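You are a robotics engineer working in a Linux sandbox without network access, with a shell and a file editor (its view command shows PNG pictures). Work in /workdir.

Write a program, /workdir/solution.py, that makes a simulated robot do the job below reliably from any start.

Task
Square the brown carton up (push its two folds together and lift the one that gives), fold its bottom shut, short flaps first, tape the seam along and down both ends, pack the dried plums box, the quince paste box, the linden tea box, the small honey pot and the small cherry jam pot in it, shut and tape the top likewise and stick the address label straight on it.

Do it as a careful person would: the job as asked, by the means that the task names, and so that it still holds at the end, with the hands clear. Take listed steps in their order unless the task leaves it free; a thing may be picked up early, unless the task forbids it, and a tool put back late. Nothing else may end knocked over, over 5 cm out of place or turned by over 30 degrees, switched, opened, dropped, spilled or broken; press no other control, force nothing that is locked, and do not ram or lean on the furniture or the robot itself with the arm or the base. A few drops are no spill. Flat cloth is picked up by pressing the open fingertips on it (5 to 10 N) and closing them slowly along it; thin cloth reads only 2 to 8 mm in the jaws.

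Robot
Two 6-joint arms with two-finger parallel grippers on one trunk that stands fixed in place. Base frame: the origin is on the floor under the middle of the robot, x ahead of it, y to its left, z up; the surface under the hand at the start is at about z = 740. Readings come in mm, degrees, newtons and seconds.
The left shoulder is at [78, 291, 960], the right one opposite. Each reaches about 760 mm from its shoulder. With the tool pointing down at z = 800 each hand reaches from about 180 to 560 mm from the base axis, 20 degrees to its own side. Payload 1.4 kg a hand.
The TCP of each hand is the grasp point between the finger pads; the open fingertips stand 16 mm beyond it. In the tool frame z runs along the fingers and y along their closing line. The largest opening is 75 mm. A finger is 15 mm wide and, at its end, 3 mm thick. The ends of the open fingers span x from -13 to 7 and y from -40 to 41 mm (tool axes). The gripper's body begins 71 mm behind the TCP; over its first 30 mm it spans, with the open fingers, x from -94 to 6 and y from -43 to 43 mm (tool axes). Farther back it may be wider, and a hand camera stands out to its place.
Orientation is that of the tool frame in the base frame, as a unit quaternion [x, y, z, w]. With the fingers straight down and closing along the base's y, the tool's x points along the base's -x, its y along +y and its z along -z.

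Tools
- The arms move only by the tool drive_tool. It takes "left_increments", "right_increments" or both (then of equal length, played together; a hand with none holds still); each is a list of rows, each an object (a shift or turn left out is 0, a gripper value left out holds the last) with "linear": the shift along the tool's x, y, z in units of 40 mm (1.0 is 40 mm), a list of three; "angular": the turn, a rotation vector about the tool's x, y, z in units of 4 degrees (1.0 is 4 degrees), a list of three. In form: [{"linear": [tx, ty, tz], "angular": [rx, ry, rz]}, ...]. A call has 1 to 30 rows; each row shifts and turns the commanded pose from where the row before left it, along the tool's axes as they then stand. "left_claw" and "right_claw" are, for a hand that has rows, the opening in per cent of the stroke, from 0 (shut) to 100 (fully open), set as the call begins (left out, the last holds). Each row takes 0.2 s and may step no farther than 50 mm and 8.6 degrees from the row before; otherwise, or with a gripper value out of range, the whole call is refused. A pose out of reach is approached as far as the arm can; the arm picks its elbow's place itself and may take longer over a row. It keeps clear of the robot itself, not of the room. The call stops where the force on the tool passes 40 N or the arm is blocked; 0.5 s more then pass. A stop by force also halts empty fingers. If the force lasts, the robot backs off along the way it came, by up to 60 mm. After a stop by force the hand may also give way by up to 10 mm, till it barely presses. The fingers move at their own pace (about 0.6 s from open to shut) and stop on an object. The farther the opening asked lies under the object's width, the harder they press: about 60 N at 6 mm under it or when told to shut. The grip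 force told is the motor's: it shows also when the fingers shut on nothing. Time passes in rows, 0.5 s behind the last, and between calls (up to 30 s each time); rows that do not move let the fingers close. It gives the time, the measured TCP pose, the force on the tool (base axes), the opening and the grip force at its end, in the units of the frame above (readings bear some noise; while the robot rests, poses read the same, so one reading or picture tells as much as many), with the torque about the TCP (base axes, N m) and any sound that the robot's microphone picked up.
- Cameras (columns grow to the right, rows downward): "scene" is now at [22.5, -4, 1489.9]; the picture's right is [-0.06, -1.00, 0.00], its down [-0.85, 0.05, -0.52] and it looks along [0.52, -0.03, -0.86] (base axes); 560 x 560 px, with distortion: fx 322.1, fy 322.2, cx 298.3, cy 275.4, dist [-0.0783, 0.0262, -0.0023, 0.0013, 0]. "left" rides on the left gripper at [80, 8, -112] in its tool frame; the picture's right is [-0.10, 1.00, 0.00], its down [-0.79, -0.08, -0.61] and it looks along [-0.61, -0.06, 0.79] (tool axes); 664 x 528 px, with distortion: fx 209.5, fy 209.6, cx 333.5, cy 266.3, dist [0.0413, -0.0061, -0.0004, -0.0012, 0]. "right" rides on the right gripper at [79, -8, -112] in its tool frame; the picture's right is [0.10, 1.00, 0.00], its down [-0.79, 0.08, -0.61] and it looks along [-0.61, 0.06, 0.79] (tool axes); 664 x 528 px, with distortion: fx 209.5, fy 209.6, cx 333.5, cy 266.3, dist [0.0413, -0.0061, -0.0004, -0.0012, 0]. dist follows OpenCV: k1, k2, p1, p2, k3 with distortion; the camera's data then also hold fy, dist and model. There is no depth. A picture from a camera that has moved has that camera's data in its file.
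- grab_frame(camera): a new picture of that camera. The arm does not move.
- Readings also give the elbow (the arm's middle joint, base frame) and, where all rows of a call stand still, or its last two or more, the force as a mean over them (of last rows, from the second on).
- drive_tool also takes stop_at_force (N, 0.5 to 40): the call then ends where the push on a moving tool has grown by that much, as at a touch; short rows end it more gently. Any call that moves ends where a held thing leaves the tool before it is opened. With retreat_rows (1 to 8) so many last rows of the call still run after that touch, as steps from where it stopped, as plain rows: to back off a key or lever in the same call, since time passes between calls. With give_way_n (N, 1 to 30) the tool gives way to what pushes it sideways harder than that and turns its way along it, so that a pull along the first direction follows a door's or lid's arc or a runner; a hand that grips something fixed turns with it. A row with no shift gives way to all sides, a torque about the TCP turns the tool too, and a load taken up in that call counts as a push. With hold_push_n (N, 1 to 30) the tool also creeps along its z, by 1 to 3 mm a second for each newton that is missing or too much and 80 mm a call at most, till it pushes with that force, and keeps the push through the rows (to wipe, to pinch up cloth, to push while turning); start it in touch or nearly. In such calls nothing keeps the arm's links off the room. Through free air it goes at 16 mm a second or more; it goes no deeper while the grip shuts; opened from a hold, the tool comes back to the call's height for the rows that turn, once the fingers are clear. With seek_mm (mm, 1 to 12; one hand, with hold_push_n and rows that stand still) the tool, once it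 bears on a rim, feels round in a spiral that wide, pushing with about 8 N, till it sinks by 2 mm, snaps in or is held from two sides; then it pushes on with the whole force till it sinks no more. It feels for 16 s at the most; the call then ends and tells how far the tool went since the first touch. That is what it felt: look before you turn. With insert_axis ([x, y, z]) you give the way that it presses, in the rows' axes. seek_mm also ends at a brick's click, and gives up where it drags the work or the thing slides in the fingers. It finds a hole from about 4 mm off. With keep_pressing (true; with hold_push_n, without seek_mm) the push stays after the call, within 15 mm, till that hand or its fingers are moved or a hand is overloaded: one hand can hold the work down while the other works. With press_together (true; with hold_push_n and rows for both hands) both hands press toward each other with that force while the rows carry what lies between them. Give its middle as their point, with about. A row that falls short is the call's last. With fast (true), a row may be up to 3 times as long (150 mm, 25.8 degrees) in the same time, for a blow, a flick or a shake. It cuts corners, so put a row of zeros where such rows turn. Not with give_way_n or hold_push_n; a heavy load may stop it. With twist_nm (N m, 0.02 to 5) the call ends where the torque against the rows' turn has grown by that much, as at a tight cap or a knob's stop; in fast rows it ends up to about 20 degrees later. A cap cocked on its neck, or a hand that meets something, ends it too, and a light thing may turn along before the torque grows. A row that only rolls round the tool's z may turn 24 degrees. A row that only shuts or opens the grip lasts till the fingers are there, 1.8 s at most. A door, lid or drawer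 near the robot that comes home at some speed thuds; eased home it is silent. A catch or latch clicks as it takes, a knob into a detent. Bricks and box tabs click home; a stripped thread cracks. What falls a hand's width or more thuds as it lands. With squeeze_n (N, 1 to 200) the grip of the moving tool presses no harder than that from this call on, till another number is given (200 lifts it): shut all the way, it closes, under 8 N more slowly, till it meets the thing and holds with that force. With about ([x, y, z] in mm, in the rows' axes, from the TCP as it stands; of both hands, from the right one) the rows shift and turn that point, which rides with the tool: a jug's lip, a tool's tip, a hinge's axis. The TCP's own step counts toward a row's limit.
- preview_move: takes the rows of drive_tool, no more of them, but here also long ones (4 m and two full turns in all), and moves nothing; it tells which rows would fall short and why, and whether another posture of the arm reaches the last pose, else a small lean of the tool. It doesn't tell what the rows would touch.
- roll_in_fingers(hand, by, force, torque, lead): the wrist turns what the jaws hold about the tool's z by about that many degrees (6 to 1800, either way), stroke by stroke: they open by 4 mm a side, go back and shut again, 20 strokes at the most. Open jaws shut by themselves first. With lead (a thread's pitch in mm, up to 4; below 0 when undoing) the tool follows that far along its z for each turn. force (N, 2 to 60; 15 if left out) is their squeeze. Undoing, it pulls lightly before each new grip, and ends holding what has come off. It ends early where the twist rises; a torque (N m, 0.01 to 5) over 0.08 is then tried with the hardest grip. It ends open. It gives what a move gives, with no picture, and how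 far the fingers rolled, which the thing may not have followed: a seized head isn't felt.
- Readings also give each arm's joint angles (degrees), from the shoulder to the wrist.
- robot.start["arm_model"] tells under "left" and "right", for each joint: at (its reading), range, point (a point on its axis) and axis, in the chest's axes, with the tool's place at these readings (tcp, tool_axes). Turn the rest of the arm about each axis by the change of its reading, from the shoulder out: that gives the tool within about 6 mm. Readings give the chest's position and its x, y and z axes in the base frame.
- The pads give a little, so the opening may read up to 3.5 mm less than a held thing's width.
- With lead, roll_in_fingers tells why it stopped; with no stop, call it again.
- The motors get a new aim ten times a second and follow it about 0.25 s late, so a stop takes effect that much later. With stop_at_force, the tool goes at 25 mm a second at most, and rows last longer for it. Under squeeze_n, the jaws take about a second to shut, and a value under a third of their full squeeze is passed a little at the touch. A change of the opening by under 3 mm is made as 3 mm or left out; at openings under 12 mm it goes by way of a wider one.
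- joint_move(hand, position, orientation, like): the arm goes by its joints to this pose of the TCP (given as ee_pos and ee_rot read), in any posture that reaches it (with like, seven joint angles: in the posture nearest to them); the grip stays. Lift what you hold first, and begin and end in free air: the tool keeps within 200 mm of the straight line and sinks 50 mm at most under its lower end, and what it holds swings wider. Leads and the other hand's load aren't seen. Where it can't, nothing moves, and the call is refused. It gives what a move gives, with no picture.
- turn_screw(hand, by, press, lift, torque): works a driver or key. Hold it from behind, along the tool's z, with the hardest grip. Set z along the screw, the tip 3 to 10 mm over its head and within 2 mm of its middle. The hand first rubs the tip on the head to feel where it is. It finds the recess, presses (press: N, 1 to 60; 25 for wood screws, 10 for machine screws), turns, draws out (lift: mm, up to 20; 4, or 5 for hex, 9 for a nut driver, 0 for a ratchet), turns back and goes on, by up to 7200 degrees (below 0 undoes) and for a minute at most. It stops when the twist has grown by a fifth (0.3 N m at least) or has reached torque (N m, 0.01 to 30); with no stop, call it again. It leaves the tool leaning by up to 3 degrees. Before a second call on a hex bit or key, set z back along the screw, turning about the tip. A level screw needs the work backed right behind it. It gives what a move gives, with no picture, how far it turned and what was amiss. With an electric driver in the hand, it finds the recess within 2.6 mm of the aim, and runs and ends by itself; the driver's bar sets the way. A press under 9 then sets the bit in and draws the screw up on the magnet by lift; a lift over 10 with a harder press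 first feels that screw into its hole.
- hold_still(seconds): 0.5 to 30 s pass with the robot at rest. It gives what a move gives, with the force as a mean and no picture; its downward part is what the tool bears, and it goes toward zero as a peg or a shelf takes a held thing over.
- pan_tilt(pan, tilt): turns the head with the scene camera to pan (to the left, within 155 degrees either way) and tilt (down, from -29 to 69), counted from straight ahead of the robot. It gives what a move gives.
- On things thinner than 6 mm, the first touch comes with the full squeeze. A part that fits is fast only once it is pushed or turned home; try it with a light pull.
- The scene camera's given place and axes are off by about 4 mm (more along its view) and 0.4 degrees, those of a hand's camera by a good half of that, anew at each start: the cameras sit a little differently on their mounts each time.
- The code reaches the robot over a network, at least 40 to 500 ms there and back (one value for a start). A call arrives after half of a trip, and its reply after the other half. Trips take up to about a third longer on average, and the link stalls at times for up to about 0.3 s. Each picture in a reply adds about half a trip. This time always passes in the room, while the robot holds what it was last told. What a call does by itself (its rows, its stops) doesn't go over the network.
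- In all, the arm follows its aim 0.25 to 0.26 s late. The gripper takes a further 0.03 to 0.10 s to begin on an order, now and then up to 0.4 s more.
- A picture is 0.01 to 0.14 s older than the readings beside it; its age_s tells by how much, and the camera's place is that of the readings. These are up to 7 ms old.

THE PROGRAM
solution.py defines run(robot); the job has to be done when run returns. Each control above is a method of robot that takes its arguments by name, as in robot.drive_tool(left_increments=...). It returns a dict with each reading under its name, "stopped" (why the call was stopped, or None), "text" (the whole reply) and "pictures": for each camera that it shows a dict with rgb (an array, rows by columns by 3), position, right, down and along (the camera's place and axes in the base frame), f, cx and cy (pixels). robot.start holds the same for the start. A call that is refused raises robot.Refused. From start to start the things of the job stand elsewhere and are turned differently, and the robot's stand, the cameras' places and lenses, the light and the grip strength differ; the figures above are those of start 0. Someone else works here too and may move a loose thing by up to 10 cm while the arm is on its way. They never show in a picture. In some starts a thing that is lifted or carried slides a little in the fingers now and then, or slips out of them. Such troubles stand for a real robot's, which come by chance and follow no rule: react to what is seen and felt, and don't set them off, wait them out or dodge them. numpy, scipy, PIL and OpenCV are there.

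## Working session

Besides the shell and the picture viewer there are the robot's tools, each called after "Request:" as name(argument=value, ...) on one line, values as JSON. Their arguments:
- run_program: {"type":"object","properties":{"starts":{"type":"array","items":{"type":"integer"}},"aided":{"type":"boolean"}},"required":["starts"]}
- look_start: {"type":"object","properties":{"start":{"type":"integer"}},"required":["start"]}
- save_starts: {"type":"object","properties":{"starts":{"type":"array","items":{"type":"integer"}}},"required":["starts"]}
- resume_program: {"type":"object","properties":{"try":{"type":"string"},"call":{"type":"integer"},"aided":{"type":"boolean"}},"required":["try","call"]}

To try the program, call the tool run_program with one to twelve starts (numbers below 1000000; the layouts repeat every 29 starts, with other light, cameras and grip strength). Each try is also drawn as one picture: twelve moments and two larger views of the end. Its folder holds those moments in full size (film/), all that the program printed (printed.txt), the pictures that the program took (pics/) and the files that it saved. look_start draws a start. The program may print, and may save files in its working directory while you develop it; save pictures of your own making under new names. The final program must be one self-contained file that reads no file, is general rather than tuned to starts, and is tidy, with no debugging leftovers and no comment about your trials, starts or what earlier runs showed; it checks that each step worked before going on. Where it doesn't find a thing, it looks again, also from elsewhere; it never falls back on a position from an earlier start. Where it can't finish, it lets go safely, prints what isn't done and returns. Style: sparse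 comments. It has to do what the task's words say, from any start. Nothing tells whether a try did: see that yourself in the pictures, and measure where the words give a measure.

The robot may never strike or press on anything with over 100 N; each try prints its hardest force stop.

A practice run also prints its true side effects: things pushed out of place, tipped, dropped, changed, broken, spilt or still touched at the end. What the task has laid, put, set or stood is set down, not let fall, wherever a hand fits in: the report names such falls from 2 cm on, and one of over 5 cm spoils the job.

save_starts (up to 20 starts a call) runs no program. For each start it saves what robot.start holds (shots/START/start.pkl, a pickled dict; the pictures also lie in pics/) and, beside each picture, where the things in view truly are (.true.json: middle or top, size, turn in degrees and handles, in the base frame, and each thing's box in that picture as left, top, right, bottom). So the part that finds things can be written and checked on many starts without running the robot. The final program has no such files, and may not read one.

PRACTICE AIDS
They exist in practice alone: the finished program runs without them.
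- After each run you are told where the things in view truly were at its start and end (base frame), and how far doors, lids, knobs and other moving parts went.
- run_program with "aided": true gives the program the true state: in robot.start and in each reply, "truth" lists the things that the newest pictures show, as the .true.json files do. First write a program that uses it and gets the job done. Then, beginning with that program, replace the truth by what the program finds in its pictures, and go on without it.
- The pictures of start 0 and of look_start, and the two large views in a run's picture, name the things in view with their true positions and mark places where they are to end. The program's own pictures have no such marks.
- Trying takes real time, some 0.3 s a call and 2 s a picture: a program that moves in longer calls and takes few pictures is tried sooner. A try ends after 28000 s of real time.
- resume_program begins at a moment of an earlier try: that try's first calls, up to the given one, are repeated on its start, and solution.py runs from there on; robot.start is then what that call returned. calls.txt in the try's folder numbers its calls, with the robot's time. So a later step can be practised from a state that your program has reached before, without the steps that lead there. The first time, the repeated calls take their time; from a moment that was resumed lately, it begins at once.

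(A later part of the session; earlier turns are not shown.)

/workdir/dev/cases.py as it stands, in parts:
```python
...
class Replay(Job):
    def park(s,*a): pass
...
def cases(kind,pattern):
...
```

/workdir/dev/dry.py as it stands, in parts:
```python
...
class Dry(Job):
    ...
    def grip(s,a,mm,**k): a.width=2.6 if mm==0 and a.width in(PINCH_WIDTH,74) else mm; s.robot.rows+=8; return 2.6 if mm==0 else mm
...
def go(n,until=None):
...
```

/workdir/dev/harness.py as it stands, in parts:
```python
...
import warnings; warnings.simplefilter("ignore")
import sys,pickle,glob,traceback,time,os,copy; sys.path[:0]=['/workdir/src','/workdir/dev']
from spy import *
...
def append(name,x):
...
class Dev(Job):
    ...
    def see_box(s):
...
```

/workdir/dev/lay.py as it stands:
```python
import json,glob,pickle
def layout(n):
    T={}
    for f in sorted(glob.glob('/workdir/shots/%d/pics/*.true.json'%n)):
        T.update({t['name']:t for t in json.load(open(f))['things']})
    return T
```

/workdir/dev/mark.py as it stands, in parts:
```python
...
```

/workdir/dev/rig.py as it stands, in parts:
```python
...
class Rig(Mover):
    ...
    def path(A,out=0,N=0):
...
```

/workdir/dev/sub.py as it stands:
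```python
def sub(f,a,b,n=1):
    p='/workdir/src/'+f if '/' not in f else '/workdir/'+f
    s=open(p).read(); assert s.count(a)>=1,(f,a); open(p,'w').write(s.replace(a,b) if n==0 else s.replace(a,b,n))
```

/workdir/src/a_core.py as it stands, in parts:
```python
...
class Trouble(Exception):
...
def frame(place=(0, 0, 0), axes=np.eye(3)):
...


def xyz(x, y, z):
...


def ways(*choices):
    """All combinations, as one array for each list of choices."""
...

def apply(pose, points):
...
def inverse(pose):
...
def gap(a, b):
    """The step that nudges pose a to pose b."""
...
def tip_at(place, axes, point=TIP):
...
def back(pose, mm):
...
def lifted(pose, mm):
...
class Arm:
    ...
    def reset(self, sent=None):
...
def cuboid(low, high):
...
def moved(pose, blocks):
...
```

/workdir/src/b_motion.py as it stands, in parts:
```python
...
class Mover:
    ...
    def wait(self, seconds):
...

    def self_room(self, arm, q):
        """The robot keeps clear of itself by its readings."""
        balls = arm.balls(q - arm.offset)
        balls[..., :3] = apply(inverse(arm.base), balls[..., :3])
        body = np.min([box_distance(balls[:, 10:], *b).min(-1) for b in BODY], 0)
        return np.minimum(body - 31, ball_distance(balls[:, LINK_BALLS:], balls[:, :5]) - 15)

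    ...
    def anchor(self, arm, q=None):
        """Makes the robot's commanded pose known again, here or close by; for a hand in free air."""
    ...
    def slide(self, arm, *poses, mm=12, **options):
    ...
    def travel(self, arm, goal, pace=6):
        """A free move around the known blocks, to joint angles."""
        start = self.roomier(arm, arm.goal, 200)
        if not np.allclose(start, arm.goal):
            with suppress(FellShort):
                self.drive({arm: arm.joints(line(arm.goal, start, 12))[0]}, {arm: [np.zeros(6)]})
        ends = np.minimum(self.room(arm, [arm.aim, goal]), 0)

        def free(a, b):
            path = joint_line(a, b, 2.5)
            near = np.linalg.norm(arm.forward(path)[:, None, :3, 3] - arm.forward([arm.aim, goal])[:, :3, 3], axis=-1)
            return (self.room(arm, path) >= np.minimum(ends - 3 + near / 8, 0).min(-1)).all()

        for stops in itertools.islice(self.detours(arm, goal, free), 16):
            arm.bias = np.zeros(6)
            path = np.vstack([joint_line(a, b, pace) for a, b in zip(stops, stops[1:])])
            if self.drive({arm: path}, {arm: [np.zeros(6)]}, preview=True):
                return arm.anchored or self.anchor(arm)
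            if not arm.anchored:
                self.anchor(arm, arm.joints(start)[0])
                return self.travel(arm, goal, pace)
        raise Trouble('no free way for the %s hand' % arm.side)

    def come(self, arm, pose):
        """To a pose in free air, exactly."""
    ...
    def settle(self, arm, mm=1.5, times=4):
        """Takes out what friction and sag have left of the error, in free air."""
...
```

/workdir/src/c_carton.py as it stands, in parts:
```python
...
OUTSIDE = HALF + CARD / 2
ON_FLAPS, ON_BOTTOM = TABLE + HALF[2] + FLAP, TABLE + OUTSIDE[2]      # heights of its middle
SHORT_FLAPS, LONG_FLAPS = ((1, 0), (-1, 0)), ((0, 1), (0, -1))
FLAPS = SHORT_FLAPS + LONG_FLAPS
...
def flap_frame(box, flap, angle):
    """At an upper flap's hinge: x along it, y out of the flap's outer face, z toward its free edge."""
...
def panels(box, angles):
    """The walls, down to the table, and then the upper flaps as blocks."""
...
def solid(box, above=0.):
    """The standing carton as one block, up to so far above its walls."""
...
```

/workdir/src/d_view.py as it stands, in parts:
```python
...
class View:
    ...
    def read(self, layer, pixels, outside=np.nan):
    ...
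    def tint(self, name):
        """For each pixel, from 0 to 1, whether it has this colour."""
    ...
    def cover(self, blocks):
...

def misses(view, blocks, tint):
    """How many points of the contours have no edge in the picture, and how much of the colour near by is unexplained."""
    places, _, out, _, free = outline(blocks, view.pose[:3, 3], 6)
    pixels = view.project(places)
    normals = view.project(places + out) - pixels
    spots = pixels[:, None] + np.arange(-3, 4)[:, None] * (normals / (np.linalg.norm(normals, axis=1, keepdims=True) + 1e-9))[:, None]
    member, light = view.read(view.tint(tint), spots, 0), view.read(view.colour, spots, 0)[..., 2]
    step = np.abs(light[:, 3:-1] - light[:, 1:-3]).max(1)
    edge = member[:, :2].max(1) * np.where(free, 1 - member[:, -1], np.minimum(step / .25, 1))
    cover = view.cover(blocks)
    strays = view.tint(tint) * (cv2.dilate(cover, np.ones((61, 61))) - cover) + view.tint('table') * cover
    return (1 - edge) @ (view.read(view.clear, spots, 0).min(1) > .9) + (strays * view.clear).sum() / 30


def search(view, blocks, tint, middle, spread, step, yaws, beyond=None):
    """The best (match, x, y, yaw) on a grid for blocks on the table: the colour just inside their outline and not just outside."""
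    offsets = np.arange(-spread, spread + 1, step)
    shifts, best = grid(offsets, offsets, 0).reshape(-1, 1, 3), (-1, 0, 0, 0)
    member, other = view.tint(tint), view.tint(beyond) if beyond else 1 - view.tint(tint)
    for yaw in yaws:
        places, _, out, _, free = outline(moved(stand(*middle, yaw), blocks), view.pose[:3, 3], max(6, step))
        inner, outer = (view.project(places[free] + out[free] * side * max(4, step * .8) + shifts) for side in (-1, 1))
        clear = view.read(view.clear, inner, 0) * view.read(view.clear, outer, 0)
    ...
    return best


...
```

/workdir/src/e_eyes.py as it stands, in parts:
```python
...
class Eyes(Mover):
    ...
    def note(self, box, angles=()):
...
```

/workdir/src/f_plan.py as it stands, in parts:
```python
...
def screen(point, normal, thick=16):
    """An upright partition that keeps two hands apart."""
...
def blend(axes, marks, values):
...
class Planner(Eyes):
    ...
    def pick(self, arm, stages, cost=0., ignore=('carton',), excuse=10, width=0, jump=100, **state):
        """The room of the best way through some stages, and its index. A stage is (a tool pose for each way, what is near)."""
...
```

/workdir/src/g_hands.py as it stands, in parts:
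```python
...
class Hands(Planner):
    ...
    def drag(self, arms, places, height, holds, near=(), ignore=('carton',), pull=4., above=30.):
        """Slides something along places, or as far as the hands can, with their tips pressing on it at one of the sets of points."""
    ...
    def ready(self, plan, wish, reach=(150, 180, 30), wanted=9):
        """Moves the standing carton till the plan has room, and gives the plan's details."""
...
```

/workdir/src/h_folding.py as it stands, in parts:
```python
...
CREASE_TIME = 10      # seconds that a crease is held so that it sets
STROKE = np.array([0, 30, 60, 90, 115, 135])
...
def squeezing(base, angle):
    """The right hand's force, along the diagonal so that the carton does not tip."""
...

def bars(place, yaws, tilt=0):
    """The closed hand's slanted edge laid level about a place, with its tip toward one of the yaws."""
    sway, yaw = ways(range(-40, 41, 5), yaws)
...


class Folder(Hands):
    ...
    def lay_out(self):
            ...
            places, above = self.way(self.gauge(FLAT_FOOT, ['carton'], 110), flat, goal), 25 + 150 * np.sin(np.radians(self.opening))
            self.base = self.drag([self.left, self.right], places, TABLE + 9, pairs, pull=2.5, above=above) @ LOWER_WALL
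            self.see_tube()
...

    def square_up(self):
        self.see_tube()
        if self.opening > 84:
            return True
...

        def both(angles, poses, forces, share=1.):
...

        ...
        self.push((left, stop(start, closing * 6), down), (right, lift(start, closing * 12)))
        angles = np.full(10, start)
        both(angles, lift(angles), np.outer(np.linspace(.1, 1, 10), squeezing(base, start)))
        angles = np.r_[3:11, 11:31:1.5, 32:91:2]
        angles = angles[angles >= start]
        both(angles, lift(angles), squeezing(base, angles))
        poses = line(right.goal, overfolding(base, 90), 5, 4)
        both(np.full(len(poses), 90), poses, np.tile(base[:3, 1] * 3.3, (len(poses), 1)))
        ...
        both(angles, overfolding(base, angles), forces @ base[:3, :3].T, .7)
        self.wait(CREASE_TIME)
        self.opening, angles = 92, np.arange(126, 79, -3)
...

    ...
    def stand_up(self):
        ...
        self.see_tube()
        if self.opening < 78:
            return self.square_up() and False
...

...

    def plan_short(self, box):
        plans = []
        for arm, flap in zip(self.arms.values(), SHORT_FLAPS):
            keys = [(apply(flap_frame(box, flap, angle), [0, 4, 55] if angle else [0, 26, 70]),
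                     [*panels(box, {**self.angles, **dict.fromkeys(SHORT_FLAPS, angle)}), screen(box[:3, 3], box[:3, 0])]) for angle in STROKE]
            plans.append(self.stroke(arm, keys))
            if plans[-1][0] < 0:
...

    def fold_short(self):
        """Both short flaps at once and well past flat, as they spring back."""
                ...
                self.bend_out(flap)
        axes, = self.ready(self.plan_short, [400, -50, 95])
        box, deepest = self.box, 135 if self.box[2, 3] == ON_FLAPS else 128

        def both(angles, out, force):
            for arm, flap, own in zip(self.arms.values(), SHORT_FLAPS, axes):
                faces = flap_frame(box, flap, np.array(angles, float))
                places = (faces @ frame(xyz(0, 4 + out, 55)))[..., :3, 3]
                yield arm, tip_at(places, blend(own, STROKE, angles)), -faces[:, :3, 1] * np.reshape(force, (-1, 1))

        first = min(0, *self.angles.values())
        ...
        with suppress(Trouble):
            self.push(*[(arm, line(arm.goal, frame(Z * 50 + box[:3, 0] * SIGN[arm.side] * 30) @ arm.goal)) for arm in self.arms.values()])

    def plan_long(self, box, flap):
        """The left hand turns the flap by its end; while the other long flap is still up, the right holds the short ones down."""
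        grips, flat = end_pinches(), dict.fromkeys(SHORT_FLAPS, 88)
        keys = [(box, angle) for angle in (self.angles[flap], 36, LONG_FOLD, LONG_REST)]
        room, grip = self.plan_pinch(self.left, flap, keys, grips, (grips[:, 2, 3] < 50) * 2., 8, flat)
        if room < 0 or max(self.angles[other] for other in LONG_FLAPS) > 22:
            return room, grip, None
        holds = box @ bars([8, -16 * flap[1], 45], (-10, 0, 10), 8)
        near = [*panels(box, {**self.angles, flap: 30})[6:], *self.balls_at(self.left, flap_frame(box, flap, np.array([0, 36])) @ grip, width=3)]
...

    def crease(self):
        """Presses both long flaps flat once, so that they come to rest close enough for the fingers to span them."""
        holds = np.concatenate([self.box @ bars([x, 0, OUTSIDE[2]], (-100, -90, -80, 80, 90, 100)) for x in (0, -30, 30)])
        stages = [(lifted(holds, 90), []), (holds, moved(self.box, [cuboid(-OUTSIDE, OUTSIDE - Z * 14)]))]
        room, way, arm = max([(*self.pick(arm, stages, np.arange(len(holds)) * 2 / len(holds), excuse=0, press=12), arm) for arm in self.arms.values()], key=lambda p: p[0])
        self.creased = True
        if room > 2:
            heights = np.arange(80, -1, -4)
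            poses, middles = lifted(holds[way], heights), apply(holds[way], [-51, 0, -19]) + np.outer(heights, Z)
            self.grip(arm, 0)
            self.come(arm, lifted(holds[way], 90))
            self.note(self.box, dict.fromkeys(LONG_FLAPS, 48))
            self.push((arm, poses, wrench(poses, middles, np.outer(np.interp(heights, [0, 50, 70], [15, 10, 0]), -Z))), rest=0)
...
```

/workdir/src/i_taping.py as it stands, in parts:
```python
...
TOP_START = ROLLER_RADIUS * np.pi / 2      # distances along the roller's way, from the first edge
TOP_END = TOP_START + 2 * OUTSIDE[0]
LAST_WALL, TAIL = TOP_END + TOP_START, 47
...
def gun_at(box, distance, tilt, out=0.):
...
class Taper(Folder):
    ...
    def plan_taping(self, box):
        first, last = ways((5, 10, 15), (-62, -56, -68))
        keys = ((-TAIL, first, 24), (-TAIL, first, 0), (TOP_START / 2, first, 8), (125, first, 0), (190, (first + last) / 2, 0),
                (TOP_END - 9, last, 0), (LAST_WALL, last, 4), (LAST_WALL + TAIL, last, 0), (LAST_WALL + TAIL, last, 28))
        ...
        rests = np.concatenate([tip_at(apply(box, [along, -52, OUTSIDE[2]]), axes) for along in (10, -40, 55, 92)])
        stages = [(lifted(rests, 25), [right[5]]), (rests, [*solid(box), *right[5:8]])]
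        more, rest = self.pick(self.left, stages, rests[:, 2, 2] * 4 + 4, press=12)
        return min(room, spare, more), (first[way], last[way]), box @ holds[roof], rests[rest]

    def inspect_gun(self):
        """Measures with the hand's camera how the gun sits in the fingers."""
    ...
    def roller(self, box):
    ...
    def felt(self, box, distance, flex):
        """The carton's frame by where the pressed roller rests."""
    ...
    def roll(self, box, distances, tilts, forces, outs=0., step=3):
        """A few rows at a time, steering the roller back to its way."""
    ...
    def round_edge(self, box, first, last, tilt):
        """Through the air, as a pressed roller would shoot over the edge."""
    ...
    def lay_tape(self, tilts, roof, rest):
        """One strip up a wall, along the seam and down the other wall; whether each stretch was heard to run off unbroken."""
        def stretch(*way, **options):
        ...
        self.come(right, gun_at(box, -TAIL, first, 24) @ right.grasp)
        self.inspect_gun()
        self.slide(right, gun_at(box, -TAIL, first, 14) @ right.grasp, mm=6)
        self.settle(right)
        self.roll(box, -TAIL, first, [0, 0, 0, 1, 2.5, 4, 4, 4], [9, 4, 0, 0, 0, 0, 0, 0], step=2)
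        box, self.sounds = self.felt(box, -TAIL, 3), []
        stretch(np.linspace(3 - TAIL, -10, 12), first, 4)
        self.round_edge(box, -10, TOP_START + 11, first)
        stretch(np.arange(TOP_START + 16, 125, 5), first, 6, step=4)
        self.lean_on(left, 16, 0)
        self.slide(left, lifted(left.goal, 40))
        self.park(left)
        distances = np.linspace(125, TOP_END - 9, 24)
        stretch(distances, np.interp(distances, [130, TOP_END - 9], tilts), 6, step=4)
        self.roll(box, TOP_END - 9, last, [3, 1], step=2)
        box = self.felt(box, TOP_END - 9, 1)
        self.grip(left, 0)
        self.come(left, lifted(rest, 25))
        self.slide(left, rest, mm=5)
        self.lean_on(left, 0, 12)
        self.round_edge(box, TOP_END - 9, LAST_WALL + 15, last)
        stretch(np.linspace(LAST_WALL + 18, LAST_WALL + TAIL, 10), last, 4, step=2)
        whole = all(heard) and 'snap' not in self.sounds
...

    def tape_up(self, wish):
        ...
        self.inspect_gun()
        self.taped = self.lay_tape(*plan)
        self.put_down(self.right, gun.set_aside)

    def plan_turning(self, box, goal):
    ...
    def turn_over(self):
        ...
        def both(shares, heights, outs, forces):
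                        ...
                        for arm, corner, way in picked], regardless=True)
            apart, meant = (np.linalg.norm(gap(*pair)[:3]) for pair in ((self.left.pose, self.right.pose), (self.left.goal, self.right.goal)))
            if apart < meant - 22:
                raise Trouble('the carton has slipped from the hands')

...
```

```bash
cd /workdir; sed -n 75,100p src/d_view.py | grep -n -A8 "def cover"; grep -n "def lean_on" -A6 src/g_hands.py; cat > /tmp/e1.py <<'E'
import sys; sys.path[:0]=['/workdir/dev']
from sub import sub
# lost commanded pose
sub('b_motion.py',"""                return arm.anchored or self.anchor(arm)
""","""                return arm.anchored and np.abs(arm.aim - arm.q).max() < 3.5 or self.anchor(arm)
""")
sub('b_motion.py',"""    def self_room(self""","""    def strain(self):
        \"\"\"How much farther apart the hands are than they are meant to be.\"\"\"
        return np.linalg.norm(gap(self.left.pose, self.right.pose)[:3]) - np.linalg.norm(gap(self.left.goal, self.right.goal)[:3])

    def self_room(self""")
sub('i_taping.py',"""            apart, meant = (np.linalg.norm(gap(*pair)[:3]) for pair in ((self.left.pose, self.right.pose), (self.left.goal, self.right.goal)))
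            if apart < meant - 22:
""","""            if self.strain() < -22:
""")
# perception
sub('d_view.py',"""def misses(view, blocks, tint):
    \"\"\"How many points of the contours have no edge in the picture, and how much of the colour near by is unexplained.\"\"\"""",
"""def misses(view, blocks, tint):
    \"\"\"How many points of the carton's contours have no edge in the picture, and how much of the colour on and near it is unexplained.\"\"\"""")
sub('d_view.py',"""    return (1 - edge) @""","""    strays += 3 * (1 - np.maximum(view.tint(tint), view.tint('orange'))) * cv2.erode(view.cover(blocks[4:8]), np.ones((3, 3)))      # on its flaps
    return (1 - edge) @""")
# squaring
sub('h_folding.py',"""            self.base = self.drag([self.left""","""            places = np.vstack([places, places[-1] + (places[-1] - places[-2]) * [1.2, 1.2, 0]])      # it trails the fingers
            self.base = self.drag([self.left""")
sub('h_folding.py',"if self.opening > 84:","if self.opening > (76 if self.setbacks else 84):")
sub('h_folding.py',"if self.opening < 78:","if self.opening < 76:")
sub('h_folding.py',"self.wait(CREASE_TIME)","self.wait(CREASE_TIME * (3 if start > 50 else 1))")
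sub('h_folding.py',"""        angles = np.full(10, start)
        both(angles, lift(angles), np.outer(np.linspace(.1, 1, 10), squeezing(base, start)))
        angles = np.r_[3:11, 11:31:1.5, 32:91:2]
        angles = angles[angles >= start]
        both(angles, lift(angles), squeezing(base, angles))
""","""        first, angles, harder = np.full(10, start), np.r_[3:11, 11:31:1.5, 32:91:2], 1 + .12 * min(self.setbacks, 3)
        angles = angles[angles >= start]
        both(first, lift(first), np.outer(np.linspace(.1, harder, 10), squeezing(base, start)))
        both(angles, lift(angles), squeezing(base, angles) * harder)
        if self.strain() > 50:
            angles = np.linspace(90, start, 26)
            both(angles, lift(angles), np.outer(np.interp(angles, [start, 20, 50, 90], [0, 6, 6, 3]), base[:3, 1]))
            raise Trouble('the fold does not give')
""")
# short flaps
sub('h_folding.py',"""    def plan_short(self, box):
        plans = []
        for arm, flap in zip(self.arms.values(), SHORT_FLAPS):
            keys = [(apply(flap_frame(box, flap, angle), [0, 4, 55] if angle else [0, 26, 70]),
                     [*panels(box, {**self.angles, **dict.fromkeys(SHORT_FLAPS, angle)}), screen(box[:3, 3], box[:3, 0])]) for angle in STROKE]
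""","""    def plan_short(self, box, folded):
        plans = []
        for arm, flap in zip(self.arms.values(), SHORT_FLAPS):
            keys = [(folding(box, flap, angle, 22 * (angle == 0), flap in folded)[:3, 3] + Z * 15 * (angle == 0),
                     [*panels(box, {**self.angles, **dict.fromkeys({*SHORT_FLAPS} - folded, angle)}), screen(box[:3, 3], box[:3, 0])]) for angle in STROKE]
""")
sub('h_folding.py',"""def bars(place""","""def folding(box, flap, angle, out, backing):
    \"\"\"Where the tip pushes on a short flap, or else on the wall under it.\"\"\"
    return flap_frame(box, flap, angle * (not backing)) @ frame(xyz(0, 4 + out, -12 if backing else 55))


def bars(place""")
sub('h_folding.py',"""as they spring back.\"\"\"""","""as they spring back. Where one is folded, its hand backs the carton instead.\"\"\"""")
sub('h_folding.py',"""        axes, = self.ready(self.plan_short, [400, -50, 95])
""","""        folded = {flap for flap, other in itertools.permutations(SHORT_FLAPS) if self.angles[other] < min(35, self.angles[flap] - 30)}
        axes, = self.ready(lambda box: self.plan_short(box, folded), [400, -50, 95])
""")
sub('h_folding.py',"""                faces = flap_frame(box, flap, np.array(angles, float))
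                places = (faces @ frame(xyz(0, 4 + out, 55)))[..., :3, 3]
                yield arm, tip_at(places, blend(own, STROKE, angles)), -faces[:, :3, 1] * np.reshape(force, (-1, 1))
""","""                faces = folding(box, flap, np.array(angles, float), out, flap in folded)
                push = np.interp(angles, [0, 30, 45, 75], [0, 3, 3, 0]) * force if flap in folded else force
                yield arm, tip_at(faces[:, :3, 3], blend(own, STROKE, angles)), -faces[:, :3, 1] * np.reshape(push, (-1, 1))
""")
sub('h_folding.py',"""SIGN[arm.side] * 30) @ arm.goal)) for arm in self.arms.values()])
""","""SIGN[arm.side] * 30) @ arm.goal)) for arm in self.arms.values()])
        self.see_box()
        slid = apply(inverse(box), self.box[:3, 3])[0]
        if abs(slid) > 25 and not folded:
            self.seen[-np.sign(slid), 0] = 10
            self.note(self.box, {(-np.sign(slid), 0): 10})
        if min(self.angles[flap] for flap in SHORT_FLAPS) <= 55:
            raise Trouble('a short flap has stayed up')
        return True
""")
# taping
sub('i_taping.py',"""        first, last = ways((5, 10, 15), (-62, -56, -68))
""","""        first, last = ways((5, 10, 15), (-62, -68) if box[2, 3] == ON_FLAPS and self.setbacks < 4 else (-62, -56, -68))
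""")
sub('i_taping.py',"(rests, [*solid(box), *right[5:8]])]","(rests, [*solid(box), *right[5:8] + [0, 0, 0, 6]])]")
sub('i_taping.py',"""        self.inspect_gun()
        self.slide(right, gun_at(box, -TAIL, first, 14) @ right.grasp, mm=6)
        self.settle(right)
        self.roll(box, -TAIL, first, [0, 0, 0, 1, 2.5, 4, 4, 4], [9, 4, 0, 0, 0, 0, 0, 0], step=2)
        box, self.sounds = self.felt(box, -TAIL, 3), []
        stretch(np.linspace(3 - TAIL, -10, 12), first, 4)
        self.round_edge(box, -10, TOP_START + 11, first)
        stretch(np.arange(TOP_START + 16, 125, 5), first, 6, step=4)
""","""        self.inspect_gun()
        if self.reply['left_ft_force'][2] < 10:
            left.reset()
            self.push((left, [roof], -Z * 20))
        for force in 4, 5.5, 7:
            self.slide(right, gun_at(box, -TAIL, first, 14) @ right.grasp, mm=6)
            self.settle(right)
            self.roll(box, -TAIL, first, np.array([0, 0, 0, .25, .6, 1, 1, 1]) * force, [9, 4, 0, 0, 0, 0, 0, 0], step=2)
            touched, self.sounds = self.felt(box, -TAIL, .75 * force), []
            self.roll(touched, np.linspace(3 - TAIL, 18 - TAIL, 6), first, force)
            if 'rip' in self.sounds or force == 7:
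                break
            self.roll(touched, 18 - TAIL, first, [2, 0, 0], [0, 4, 10])
        box = touched
        self.roll(box, np.linspace(21 - TAIL, -10, 6), first, force)
        heard.append('rip' in self.sounds)
        self.round_edge(box, -10, TOP_START + 11, first)
        stretch(np.arange(TOP_START + 16, 125, 5), first, force + 2, step=4)
""")
sub('i_taping.py',"""        stretch(distances, np.interp(distances, [130, TOP_END - 9], tilts), 6, step=4)
        self.roll(box, TOP_END - 9, last, [3, 1], step=2)
        box = self.felt(box, TOP_END - 9, 1)
""","""        stretch(distances[:-4], np.interp(distances[:-4], [130, TOP_END - 9], tilts), force + 2, step=4)
        for edge in distances[-4:]:
            self.roll(box, edge, np.interp(edge, [130, TOP_END - 9], tilts), force + 2)
            if self.roller(box)[0] > OUTSIDE[0] - 15:
                break
        self.roll(box, edge, last, [3, 1], step=2)
        box = self.felt(box, edge, 1)
""")
sub('i_taping.py',"self.round_edge(box, TOP_END - 9, LAST_WALL + 15, last)","self.round_edge(box, edge, LAST_WALL + 15, last)")
sub('i_taping.py',"LAST_WALL + TAIL, 10), last, 4, step=2)","LAST_WALL + TAIL, 10), last, force + min(self.setbacks, 2) / 2, step=2)")
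sub('i_taping.py',"""        self.taped = self.lay_tape(*plan)
""","""        self.taped = self.lay_tape(*plan)
        self.setbacks += not self.taped
""")
E
python3 /tmp/e1.py; for f in runs/109_start3{18,29,30,43}/log.txt; do grep -B2 "felt" $f | grep "(9[0-9],\|(10[0-9]," | cut -c1-150; done
```

```text
6:    def cover(self, blocks):
7-        layer = np.zeros_like(self.clear)
8-        for pose, half in blocks:
9-            self.fill(layer, apply(pose, HULL * half))
10-        return layer
11-
12-
13-HULL = grid(*[[-1, 0, 1]] * 3).reshape(-1, 3)
14-
85:    def lean_on(self, arm, first, last):
86-        """Changes the force with which the hand presses down, where it is."""
87-        self.push((arm, [arm.goal] * 4, np.outer(np.linspace(first, last, 5)[1:], -Z)))
88-
89-    def plan_taking(self, thing, poses, tools, cost=0., ignore=()):
90-        """With one and the same of the tool poses, at one pose of the thing or at several."""
91-        body = [(pose, half - 10 * (thing is self.gun)) for pose, half in thing.body]      # the grasps of the gun are known to fit it
  515   846      (18,1,64)R (33,1,64)R (51,1,64)R (66,1,64)R (85,0,64)R (104,2,64)R
  516   847      (104,2,66)
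  988  1686      (17,2,64)R (32,1,64)R (48,0,64)R (65,1,63)R (83,1,63)R (104,4,64)R
  989  1687      (104,3,66)
  530   859      (19,1,63)R (34,1,63)R (51,-1,63)R (67,-0,63)R (83,0,63)R (104,3,64)R
  531   860      (104,1,65)
 1031  1732      (14,1,63)R (26,-1,64)R (47,-0,64)R (66,0,64)R (79,0,64)R (101,2,64)R
 1032  1733      (100,2,66)
  503   876      (16,4,63)R (30,2,64) (46,-1,64)R (62,1,64)R (81,3,65)R (98,4,66)R
  504   877      (101,1,68)
 1066  1900      (14,4,62)R (29,2,63)R (44,1,64)R (60,0,64)R (81,2,65)R (96,4,66)R
 1067  1901      (98,3,67)
  514   857      (15,2,63)R (30,0,64) (45,-1,65)R (62,1,66)R (78,-0,66)R (98,1,67)R
  515   858      (99,0,68)
  659  1090      (15,2,64)R (30,0,64) (42,0,65)R (64,1,66)R (78,-0,66)R (97,1,67)R
  660  1091      (100,-1,68)
  995  1612      (17,4,63)R (26,0,64) (41,-1,65)R (62,0,66)R (76,2,67)R (96,6,66)R
  996  1613      (97,5,67)
 1493  2506      (11,2,63)R (27,1,64)R (42,-2,65)R (62,-1,65)R (76,-1,66)R (98,3,66)R
 1494  2507      (98,2,67)
```

```bash
cd /workdir; export OMP_NUM_THREADS=1 OPENBLAS_NUM_THREADS=1; cat > /tmp/e2.py <<'E'
import sys; sys.path[:0]=['/workdir/dev']
from sub import sub
sub('i_taping.py',"""        first, last = ways((5, 10, 15), (-62, -68) if box[2, 3] == ON_FLAPS and self.setbacks < 4 else (-62, -56, -68))
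""","""        upright = self.setbacks % 2 == (self.box[2, 3] == ON_FLAPS)      # easier to reach, but the roller may not bear on the last wall
        first, last = ways((5, 10, 15), (-62, -68) + (-56,) * int(upright))
""")
E
python3 /tmp/e2.py; cat dev/dry.py | head -70; (timeout 280 python3 dev/dry.py 13 3 4 22 7 > /tmp/d1.txt 2>&1 &) ; timeout 280 python3 dev/dry.py 28 5 8 16 26 > /tmp/d2.txt 2>&1; sleep 5; cat /tmp/d1.txt /tmp/d2.txt | cut -c1-260
```

```text
"""offline run of the whole job with perfect perception: python3 dev/dry.py LAYOUT... [-v] [-s FIRSTSTEP]"""
import sys,os,pickle,glob,time,traceback,copy; sys.path[:0]=['/workdir/src','/workdir/dev']
from j_job import *
from lay import layout
np.set_printoptions(precision=0,suppress=True,linewidth=200)
V='-v' in sys.argv; UNTIL=sys.argv[sys.argv.index('-u')+1] if '-u' in sys.argv else None
class Mock:
    class Refused(Exception): pass
    def __init__(s,st): s.start=st; s.r=dict(st,stopped=None,text=''); s.rows=0; s.calls=0
    def drive_tool(s,**k): s.rows+=len(k.get('left_increments') or k['right_increments'])+4; s.calls+=1; return s.r
    def hold_still(s,**k): return s.r
    preview_move=joint_move=pan_tilt=hold_still
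class Dry(Job):
    notes=None
    def say(s,*a): s.notes.append(' '.join(str(x) for x in a))
    def take(s,r):
        for a in s.arms.values(): a.read_q=a.aim-a.slack(a.aim); a.read_pose=a.nominal(a.read_q)
        return r
    def settle(s,*a,**k): pass
    def look(s,c='scene'): return None
    def find(s,v,t): return None
    def see(s,*t): s.park()
    def confirm(s,*a): pass
    def see_tube(s): s.park(); s.blocks['carton']=tube(s.base,s.opening)
    def see_box(s): s.park(); s.seen=dict(s.angles); s.note(s.box)
    def check_held(s,a,last=None): a.width=a.thing.size[1]
    def felt(s,box,*a): return box
    def inspect_gun(s): pass
    def tape_cover(s): return float(s.taped)
    def crease(s):
        n=s.robot.calls; super().crease()
        if n==s.robot.calls: s.say('! no crease')
    def inspect_label(s,p): return p
    def find_label(s): s.say('label',s.label_site[:2,3]); return s.box@s.label_site
    def roll(s,*a,**k): super().roll(*a,**k); s.sounds.append('rip')
    def grip(s,a,mm,**k): a.width=2.6 if mm==0 and a.width in(PINCH_WIDTH,74) else mm; s.robot.rows+=8; return 2.6 if mm==0 else mm
    def survey(s): s.park(); return True
    def drive(s,paths,leads=None,**k):
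        n=max(map(len,paths.values())); Q={a:np.array(padded(paths.get(a,[a.aim]),n)) for a in s.arms.values()}
        o=['%s self %.0f'%(a.side,d) for a in paths for d in[s.self_room(a,Q[a]+np.array(padded((leads or {}).get(a,[a.lead]),n))).min()] if d<-1]
        d=ball_distance(*[a.balls(q) for a,q in Q.items()]).min(); o+=['arms %.0f'%d]*int(d<22)
        for a in paths:
            b=a.balls(Q[a])
            o+=['%s %s %.0f'%(a.side,nm,d) for nm,bl in s.blocks.items() if bl and nm not in('carton','table') and nm not in s.skip for d in [min(box_distance(b,*x).min() for x in bl)] if d<1]
        if o: s.say('!',[f.name for f in traceback.extract_stack() if 'src' in f.filename and 'motion' not in f.filename][-1],*o)
        return super().drive(paths,leads,**k)
    skip=()
    def reach(s,arm,pose,o,mm=55,thing=None):
        s.skip=(thing.name,) if thing else ()
        return super().reach(arm,pose,o,mm,thing)
    def put_down(s,arm,pose):
        s.skip=(arm.thing.name,); s.say('put',spot(pose)); super().put_down(arm,pose)
    def carry(s,p): s.say('carry',p[-1]); super().carry(p)
    def drag(s,h,p,*a,**k): s.skip=k.get('ignore',()); r=super().drag(h,p,*a,**k); s.say('drag',spot(r)); return r
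    def ready(s,plan,*a,**k):
        r=super().ready(plan,*a,**k); s.say('r=%.0f'%plan(s.box)[0]); return r
    def let_go(s):
        e=sys.exc_info(); s.say('TROUBLE',e[1],[(f.name,f.lineno) for f in traceback.extract_tb(e[2])[1:]]); raise StopIteration
def world(n):
    """start, table, leaflet, flat, poses"""
    f='/workdir/dev/worlds/%d.pkl'%n
    return pickle.load(open(f,'rb'))
def make(n,seed=0):
    st,table,leaflet,flat,poses=world(n%29); j=Dry(Mock(st)); j.notes=[]; rng=np.random.default_rng(n)
    for a in j.arms.values(): a.offset=np.array([0,-.3,1.3,-1.1,.5,5.]) if n<29 else rng.normal(size=6)*[.3,.5,.7,2.5,1,3]; a.reset()
    if n>=29:
        S=stand(*rng.uniform(-1,1,3)*[20,20,1],0); table=(S@table[0],table[1]); leaflet=S@leaflet; flat=S@flat; poses={k:S@v for k,v in poses.items()}
    j.table,j.leaflet=table,leaflet; j.blocks['table']=[block(table[0]@frame(-Z*50),[*table[1][:2]*2,100])]
    j.blocks['leaflet']=moved(leaflet,[(LEAFLET[0][0]@frame([30,0,0]),LEAFLET[0][1]+[30,0,0])]); j.base=flat@LOWER_WALL; j.blocks['carton']=tube(j.base,2)
    for t in(j.gun,j.label,*j.goods): j.place(t,poses[t.name])
3 (3): ok sim 1577s cpu 195s calls 478
  stick the label on                        161s cpu   13s  drag [420. -45. 126.]; r=17; ! take_label left address label 1; label [ -0. -33.]
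13 (13): ok sim 1559s cpu 203s calls 478
  tape the bottom                           199s cpu   70s  carry [ 445. -225.  126.]; r=10; ! no crease; put [ 215. -535.   10.]
5 (5): ok sim 1541s cpu 148s calls 477
28 (28): ok sim 1552s cpu 149s calls 474
16 (16): ok sim 1625s cpu 130s calls 497
```

```bash
cd /workdir; export OMP_NUM_THREADS=1 OPENBLAS_NUM_THREADS=1; pkill -f dry.py; top -bn1 | head -10 | tail -5; cat > /tmp/e3.py <<'E'
import sys; sys.path[:0]=['/workdir/dev']
from sub import sub
sub('h_folding.py','''    def crease(self):
        """Presses both long flaps flat once, so that they come to rest close enough for the fingers to span them."""
        holds = np.concatenate([self.box @ bars([x, 0, OUTSIDE[2]], (-100, -90, -80, 80, 90, 100)) for x in (0, -30, 30)])
        stages = [(lifted(holds, 90), []), (holds, moved(self.box, [cuboid(-OUTSIDE, OUTSIDE - Z * 14)]))]
        room, way, arm = max([(*self.pick(arm, stages, np.arange(len(holds)) * 2 / len(holds), excuse=0, press=12), arm) for arm in self.arms.values()], key=lambda p: p[0])
        self.creased = True
        if room > 2:
            heights = np.arange(80, -1, -4)
            poses, middles = lifted(holds[way], heights), apply(holds[way], [-51, 0, -19]) + np.outer(heights, Z)
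            self.grip(arm, 0)
            self.come(arm, lifted(holds[way], 90))
''','''    def plan_crease(self, box):
        holds = np.concatenate([box @ bars([x, 0, OUTSIDE[2]], (-100, -90, -80, 80, 90, 100)) for x in (0, -30, 30)])
        stages = [(lifted(holds, 90), []), (holds, moved(box, [cuboid(-OUTSIDE, OUTSIDE - Z * 14)]))]
        room, way, arm = max([(*self.pick(arm, stages, np.arange(len(holds)) * 2 / len(holds), excuse=0, press=12), arm) for arm in self.arms.values()], key=lambda p: p[0])
        return room, holds[way], arm

    def crease(self):
        """Presses both long flaps flat once, so that they come to rest close enough for the fingers to span them."""
        room, hold, arm = self.plan_crease(self.box)
        self.creased = True
        if room > 2:
            heights = np.arange(80, -1, -4)
            poses, middles = lifted(hold, heights), apply(hold, [-51, 0, -19]) + np.outer(heights, Z)
            self.grip(arm, 0)
            self.come(arm, lifted(hold, 90))
''')
sub('i_taping.py',"""        return min(room, spare, more), (first""","""        if not self.creased and self.setbacks < 2:
            room = min(room, self.plan_crease(box)[0] + 4)
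        return min(room, spare, more), (first""")
E
python3 /tmp/e3.py; sed -n 70,100p dev/dry.py; (timeout 200 python3 dev/dry.py 13 -v -u "turn the" > /tmp/d1.txt 2>&1 &) ; timeout 200 python3 dev/dry.py 3 4 -v -u "turn the" > /tmp/d2.txt 2>&1; sleep 1; grep -v "out of the way" /tmp/d1.txt /tmp/d2.txt | cut -c1-230
```

```text
  PID USER      PR  NI    VIRT    RES    SHR S  %CPU  %MEM     TIME+ COMMAND
 1618 root      20   0   41816  24496   4968 S   9.8   0.6  14:47.81 python3.13
11050 root      20   0       0      0      0 I   4.9   0.0   0:01.80 kdamond.0
    1 root      10 -10   68108  15012   9976 S   0.0   0.4   5:18.85 process_a+
    for t in(j.gun,j.label,*j.goods): j.place(t,poses[t.name])
    return j
def go(n,until=None):
    import faulthandler; faulthandler.dump_traceback_later(900,exit=True); j=make(n); t00=time.time(); out=[]
    for name,*step in j.steps():
        if until and name.startswith(until): return j
        if UNTIL and name.startswith(UNTIL): break
        j.notes=[]; t=time.time(); r=j.robot.rows; ok=True
        try: j.attempt(name,*step)
        except StopIteration: ok=False
        except Trouble as e: j.say('FAILED',e); ok=False
        bad=any(x[0] in'!TF' or (x[:2]=='r=' and float(x[2:])<5) for x in j.notes)
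        if V or bad: out.append('  %-40s %4.0fs cpu %4.0fs  %s'%(name,(j.robot.rows-r)*.2,time.time()-t,'; '.join(dict.fromkeys(j.notes))))
        if not ok: break
    if True: print('%d (%d): %s sim %.0fs cpu %.0fs calls %d'%(n,n%29,'ok' if ok else 'FAIL',j.robot.rows*.2,time.time()-t00,j.robot.calls),*out,sep='\n',flush=True); return j
if __name__=='__main__':
    L=[int(a) for a in sys.argv[1:] if a.isdigit()] or sorted(int(os.path.basename(f)[:-4]) for f in glob.glob('/workdir/dev/worlds/*.pkl'))
    if len(L)==1: go(L[0])
    else:
        from multiprocessing import Pool
        def one(n): go(n)
        with Pool(2) as p: p.map(one,L,1)
/tmp/d2.txt:4 (4): ok sim 601s cpu 35s calls 193
/tmp/d2.txt:  find the things                             8s cpu    0s  
/tmp/d2.txt:  find a place for the tape gun               0s cpu    0s  
/tmp/d2.txt:  square the carton up                       99s cpu    3s  drag [ 421. -136.  -12.]
/tmp/d2.txt:  stand the carton up                        40s cpu    4s  
/tmp/d2.txt:  fold the short flaps of the bottom         46s cpu    7s  r=14
/tmp/d2.txt:  fold a long flap of the bottom             57s cpu    1s  r=11
/tmp/d2.txt:  fold the other long flap of the bottom     38s cpu    1s  r=9
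/tmp/d2.txt:  tape the bottom                           221s cpu   13s  carry [ 490. -150.  138.]; r=13; put [ 215. -580.   10.]
/tmp/d2.txt:3 (3): ok sim 675s cpu 61s calls 213
/tmp/d2.txt:  find the things                             7s cpu    0s  
/tmp/d2.txt:  find a place for the tape gun               0s cpu    1s  
/tmp/d2.txt:  square the carton up                       99s cpu    4s  drag [ 421. -152.   12.]
/tmp/d2.txt:  stand the carton up                        36s cpu   33s  
/tmp/d2.txt:  fold the short flaps of the bottom         44s cpu    6s  r=15
/tmp/d2.txt:  fold a long flap of the bottom             94s cpu    2s  carry [ 455. -115.   92.]; r=11
/tmp/d2.txt:  fold the other long flap of the bottom     37s cpu    1s  r=12
/tmp/d2.txt:  tape the bottom                           219s cpu    9s  carry [ 475. -165.  132.]; r=13; put [ 470. -610.   40.]
```

```bash
cd /workdir; export OMP_NUM_THREADS=1 OPENBLAS_NUM_THREADS=1; cat > /tmp/b1.py <<'E'
import sys; sys.argv=['x']; sys.path[:0]=['/workdir/src','/workdir/dev']
from dry import *
j=go(4,'fold the short flaps of the bottom')
import copy
for z in ON_FLAPS,ON_BOTTOM:
  for f in SHORT_FLAPS:
    j.box[2,3]=z; j.note(j.box,{**dict.fromkeys(FLAPS,0.),f:86.,(-f[0],0):10.}); j.notes=[]; j.park()
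    try: print(z,f,j.fold_short(),j.notes,j.angles)
    except Trouble as e: print('T',e,j.notes)
E
timeout 200 python3 /tmp/b1.py 2>&1 | cut -c1-300; grep -v "out of the way" /tmp/d1.txt | cut -c1-230; timeout 100 python3 dev/cases.py '109_start320' 2>&1 | tail -12 | cut -c1-200
```

```text
866.0 (1, 0) True ['r=14'] {(1, 0): 78, (-1, 0): 78, (0, 1): 0.0, (0, -1): 0.0}
866.0 (-1, 0) True ['r=15'] {(1, 0): 78, (-1, 0): 78, (0, 1): 0.0, (0, -1): 0.0}
792.25 (1, 0) True ['r=14'] {(1, 0): 78, (-1, 0): 78, (0, 1): 0.0, (0, -1): 0.0}
792.25 (-1, 0) True ['r=15'] {(1, 0): 78, (-1, 0): 78, (0, 1): 0.0, (0, -1): 0.0}
13 (13): ok sim 656s cpu 64s calls 208
  find the things                             8s cpu    0s  
  find a place for the tape gun               0s cpu    1s  
  square the carton up                      105s cpu    5s  drag [408. -90. -12.]
  stand the carton up                        38s cpu   12s  
  fold the short flaps of the bottom         46s cpu    8s  r=14
  fold a long flap of the bottom             57s cpu    1s  r=11
  fold the other long flap of the bottom     37s cpu    0s  r=9
  tape the bottom                           231s cpu   28s  carry [ 445. -210.  126.]; r=12; put [ 215. -535.   10.]
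109s320/336 [390.6 -68.5  98.9] [78, 72, 0, 0] -> [78, 72, 0, 0] err [ 4.6  1.3 -0.9] 0.2s
109s320/359 [ 490.3 -114.5   93.2] [78, 72, 0, 0] -> [78, 72, 0, 0] err [ 3.9  2.7 -1.2] 0.2s
109s320/397 [ 494.8 -113.4   94.4] [86, 86, 37, 0] -> [86, 86, 37, 0] err [ 4.4  1.2 -1.4] 0.3s
109s320/399 [ 494.9 -113.4   94.4] [86, 86, 37, 0] -> [86, 86, 37, 0] err [ 4.4  1.3 -1.4] 0.2s
109s320/423 [ 500.5 -120.9   95.6] [86, 86, 37, 37] -> [86, 86, 24, 44] err [ 2.6  2.1 -0.6] 0.4s
109s320/445 [ 501.  -121.    95.8] [86, 86, 24, 0] -> [86, 86, 24, 0] err [ 3.   2.6 -0.8] 0.3s
109s320/468 [ 501.  -121.1   95.8] [86, 86, 24, 0] -> [86, 86, 24, 0] err [ 3.1  2.6 -0.8] 0.3s
109s320/488 [ 501.  -121.    95.8] [86, 86, 24, 0] -> [86, 86, 24, 0] err [ 3.   2.6 -0.8] 0.3s
109s320/508 [ 501.  -121.    95.8] [86, 86, 24, 0] -> [86, 86, 24, 0] err [ 3.   2.6 -0.8] 0.4s
109s320/532 [ 500.9 -121.    95.8] [86, 86, 24, 0] -> [86, 86, 24, 0] err [ 3.   2.5 -0.8] 0.4s
109s320/555 [ 501.  -121.    95.8] [86, 86, 24, 0] -> [86, 86, 24, 0] err [ 3.1  2.6 -0.8] 0.4s
109s320/576 [ 501.  -121.    95.8] [86, 86, 24, 0] -> [86, 86, 24, 0] err [ 3.   2.6 -0.8] 0.4s
```

```bash
cd /workdir; export OMP_NUM_THREADS=1 OPENBLAS_NUM_THREADS=1; cat > /tmp/c2.py <<'E'
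import sys; sys.path[:0]=['/workdir/src','/workdir/dev']
from cases import *
import e_eyes,d_view,re
src=open('/workdir/old/src_109/d_view.py').read(); ns=dict(vars(d_view)); exec(src[src.index('def misses'):src.index('def search')],ns)
new,old=d_view.misses,ns['misses']; n=0
for pat in sys.argv[1:]:
  for (name,a,_),(_,b,_) in zip(cases('box',pat),cases('box',pat)):
    if a.sealed: continue
    want=[round(a.angles[f]) for f in FLAPS]; out=[]
    for j,m in (a,old),(b,new):
        e_eyes.misses=m
        try: j.see_box(); out.append([round(j.seen[f]) for f in FLAPS])
        except (Out,Trouble): out.append(None)
    n+=1
    if None in out or np.abs(np.subtract(*out)).max()>6: print(name,want,*out,flush=True)
print(n,'cases')
E
(timeout 170 python3 /tmp/c2.py '109_start3[0-3]*' > /tmp/d1.txt 2>&1 &); timeout 170 python3 /tmp/c2.py '109_start3[4-6]*' '109_start290' '105_start[34]*' 2>&1 | cut -c1-200; sleep 3; cat /tmp/d1.txt | cut -c1-200; grep -n "MARK\|TROUBLE" runs/109_start345/log.txt | tail -5 | cut -c1-150;  grep -n "MARK" runs/109_start290/log.txt | grep square | cut -c1-150
```

```text
105s45/471 [78, 78, 3, 1] None None
105s45/473 [78, 78, 3, 1] None None
105s45/479 [78, 78, 3, 1] None None
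105s45/485 [78, 78, 3, 1] None None
105s45/491 [78, 78, 3, 1] None None
105s45/497 [78, 78, 3, 1] None None
105s45/503 [78, 78, 3, 1] None None
109s312/846 [78, 78, 0, 0] [77, 54, -1, 0] [12, 54, -1, 0]
109s320/423 [86, 86, 37, 37] [86, 88, 24, 0] [86, 88, 24, 44]
83:  335   531 TROUBLE NoRoom('there is no room to square the carton up') enough:54<lay_out:89<square_up:96<attempt:255
85:  340   536 MARK 13 square the carton up
87:  341   536 TROUBLE NoRoom('there is no room to square the carton up') enough:54<lay_out:89<square_up:96<attempt:255
89:  346   541 MARK 13 square the carton up
91:  347   541 TROUBLE NoRoom('there is no room to square the carton up') enough:54<lay_out:89<square_up:96<attempt:255
49:  196   297 MARK 13 square the carton up
68:  283   482 MARK 13 square the carton up
75:  338   614 MARK 13 square the carton up
```

```bash
cd /workdir; export OMP_NUM_THREADS=1; pkill -f c2.py; cp -r src old/src_111; cat solution.py; python3 -c "
import sys; sys.path[:0]=['src','dev']
import harness; print('ok')"
```

```text
import sys; sys.path[:0]=['/workdir/src','/workdir/dev']
from harness import *
def run(robot): main(robot,most=7,seconds=3200)
ok
```

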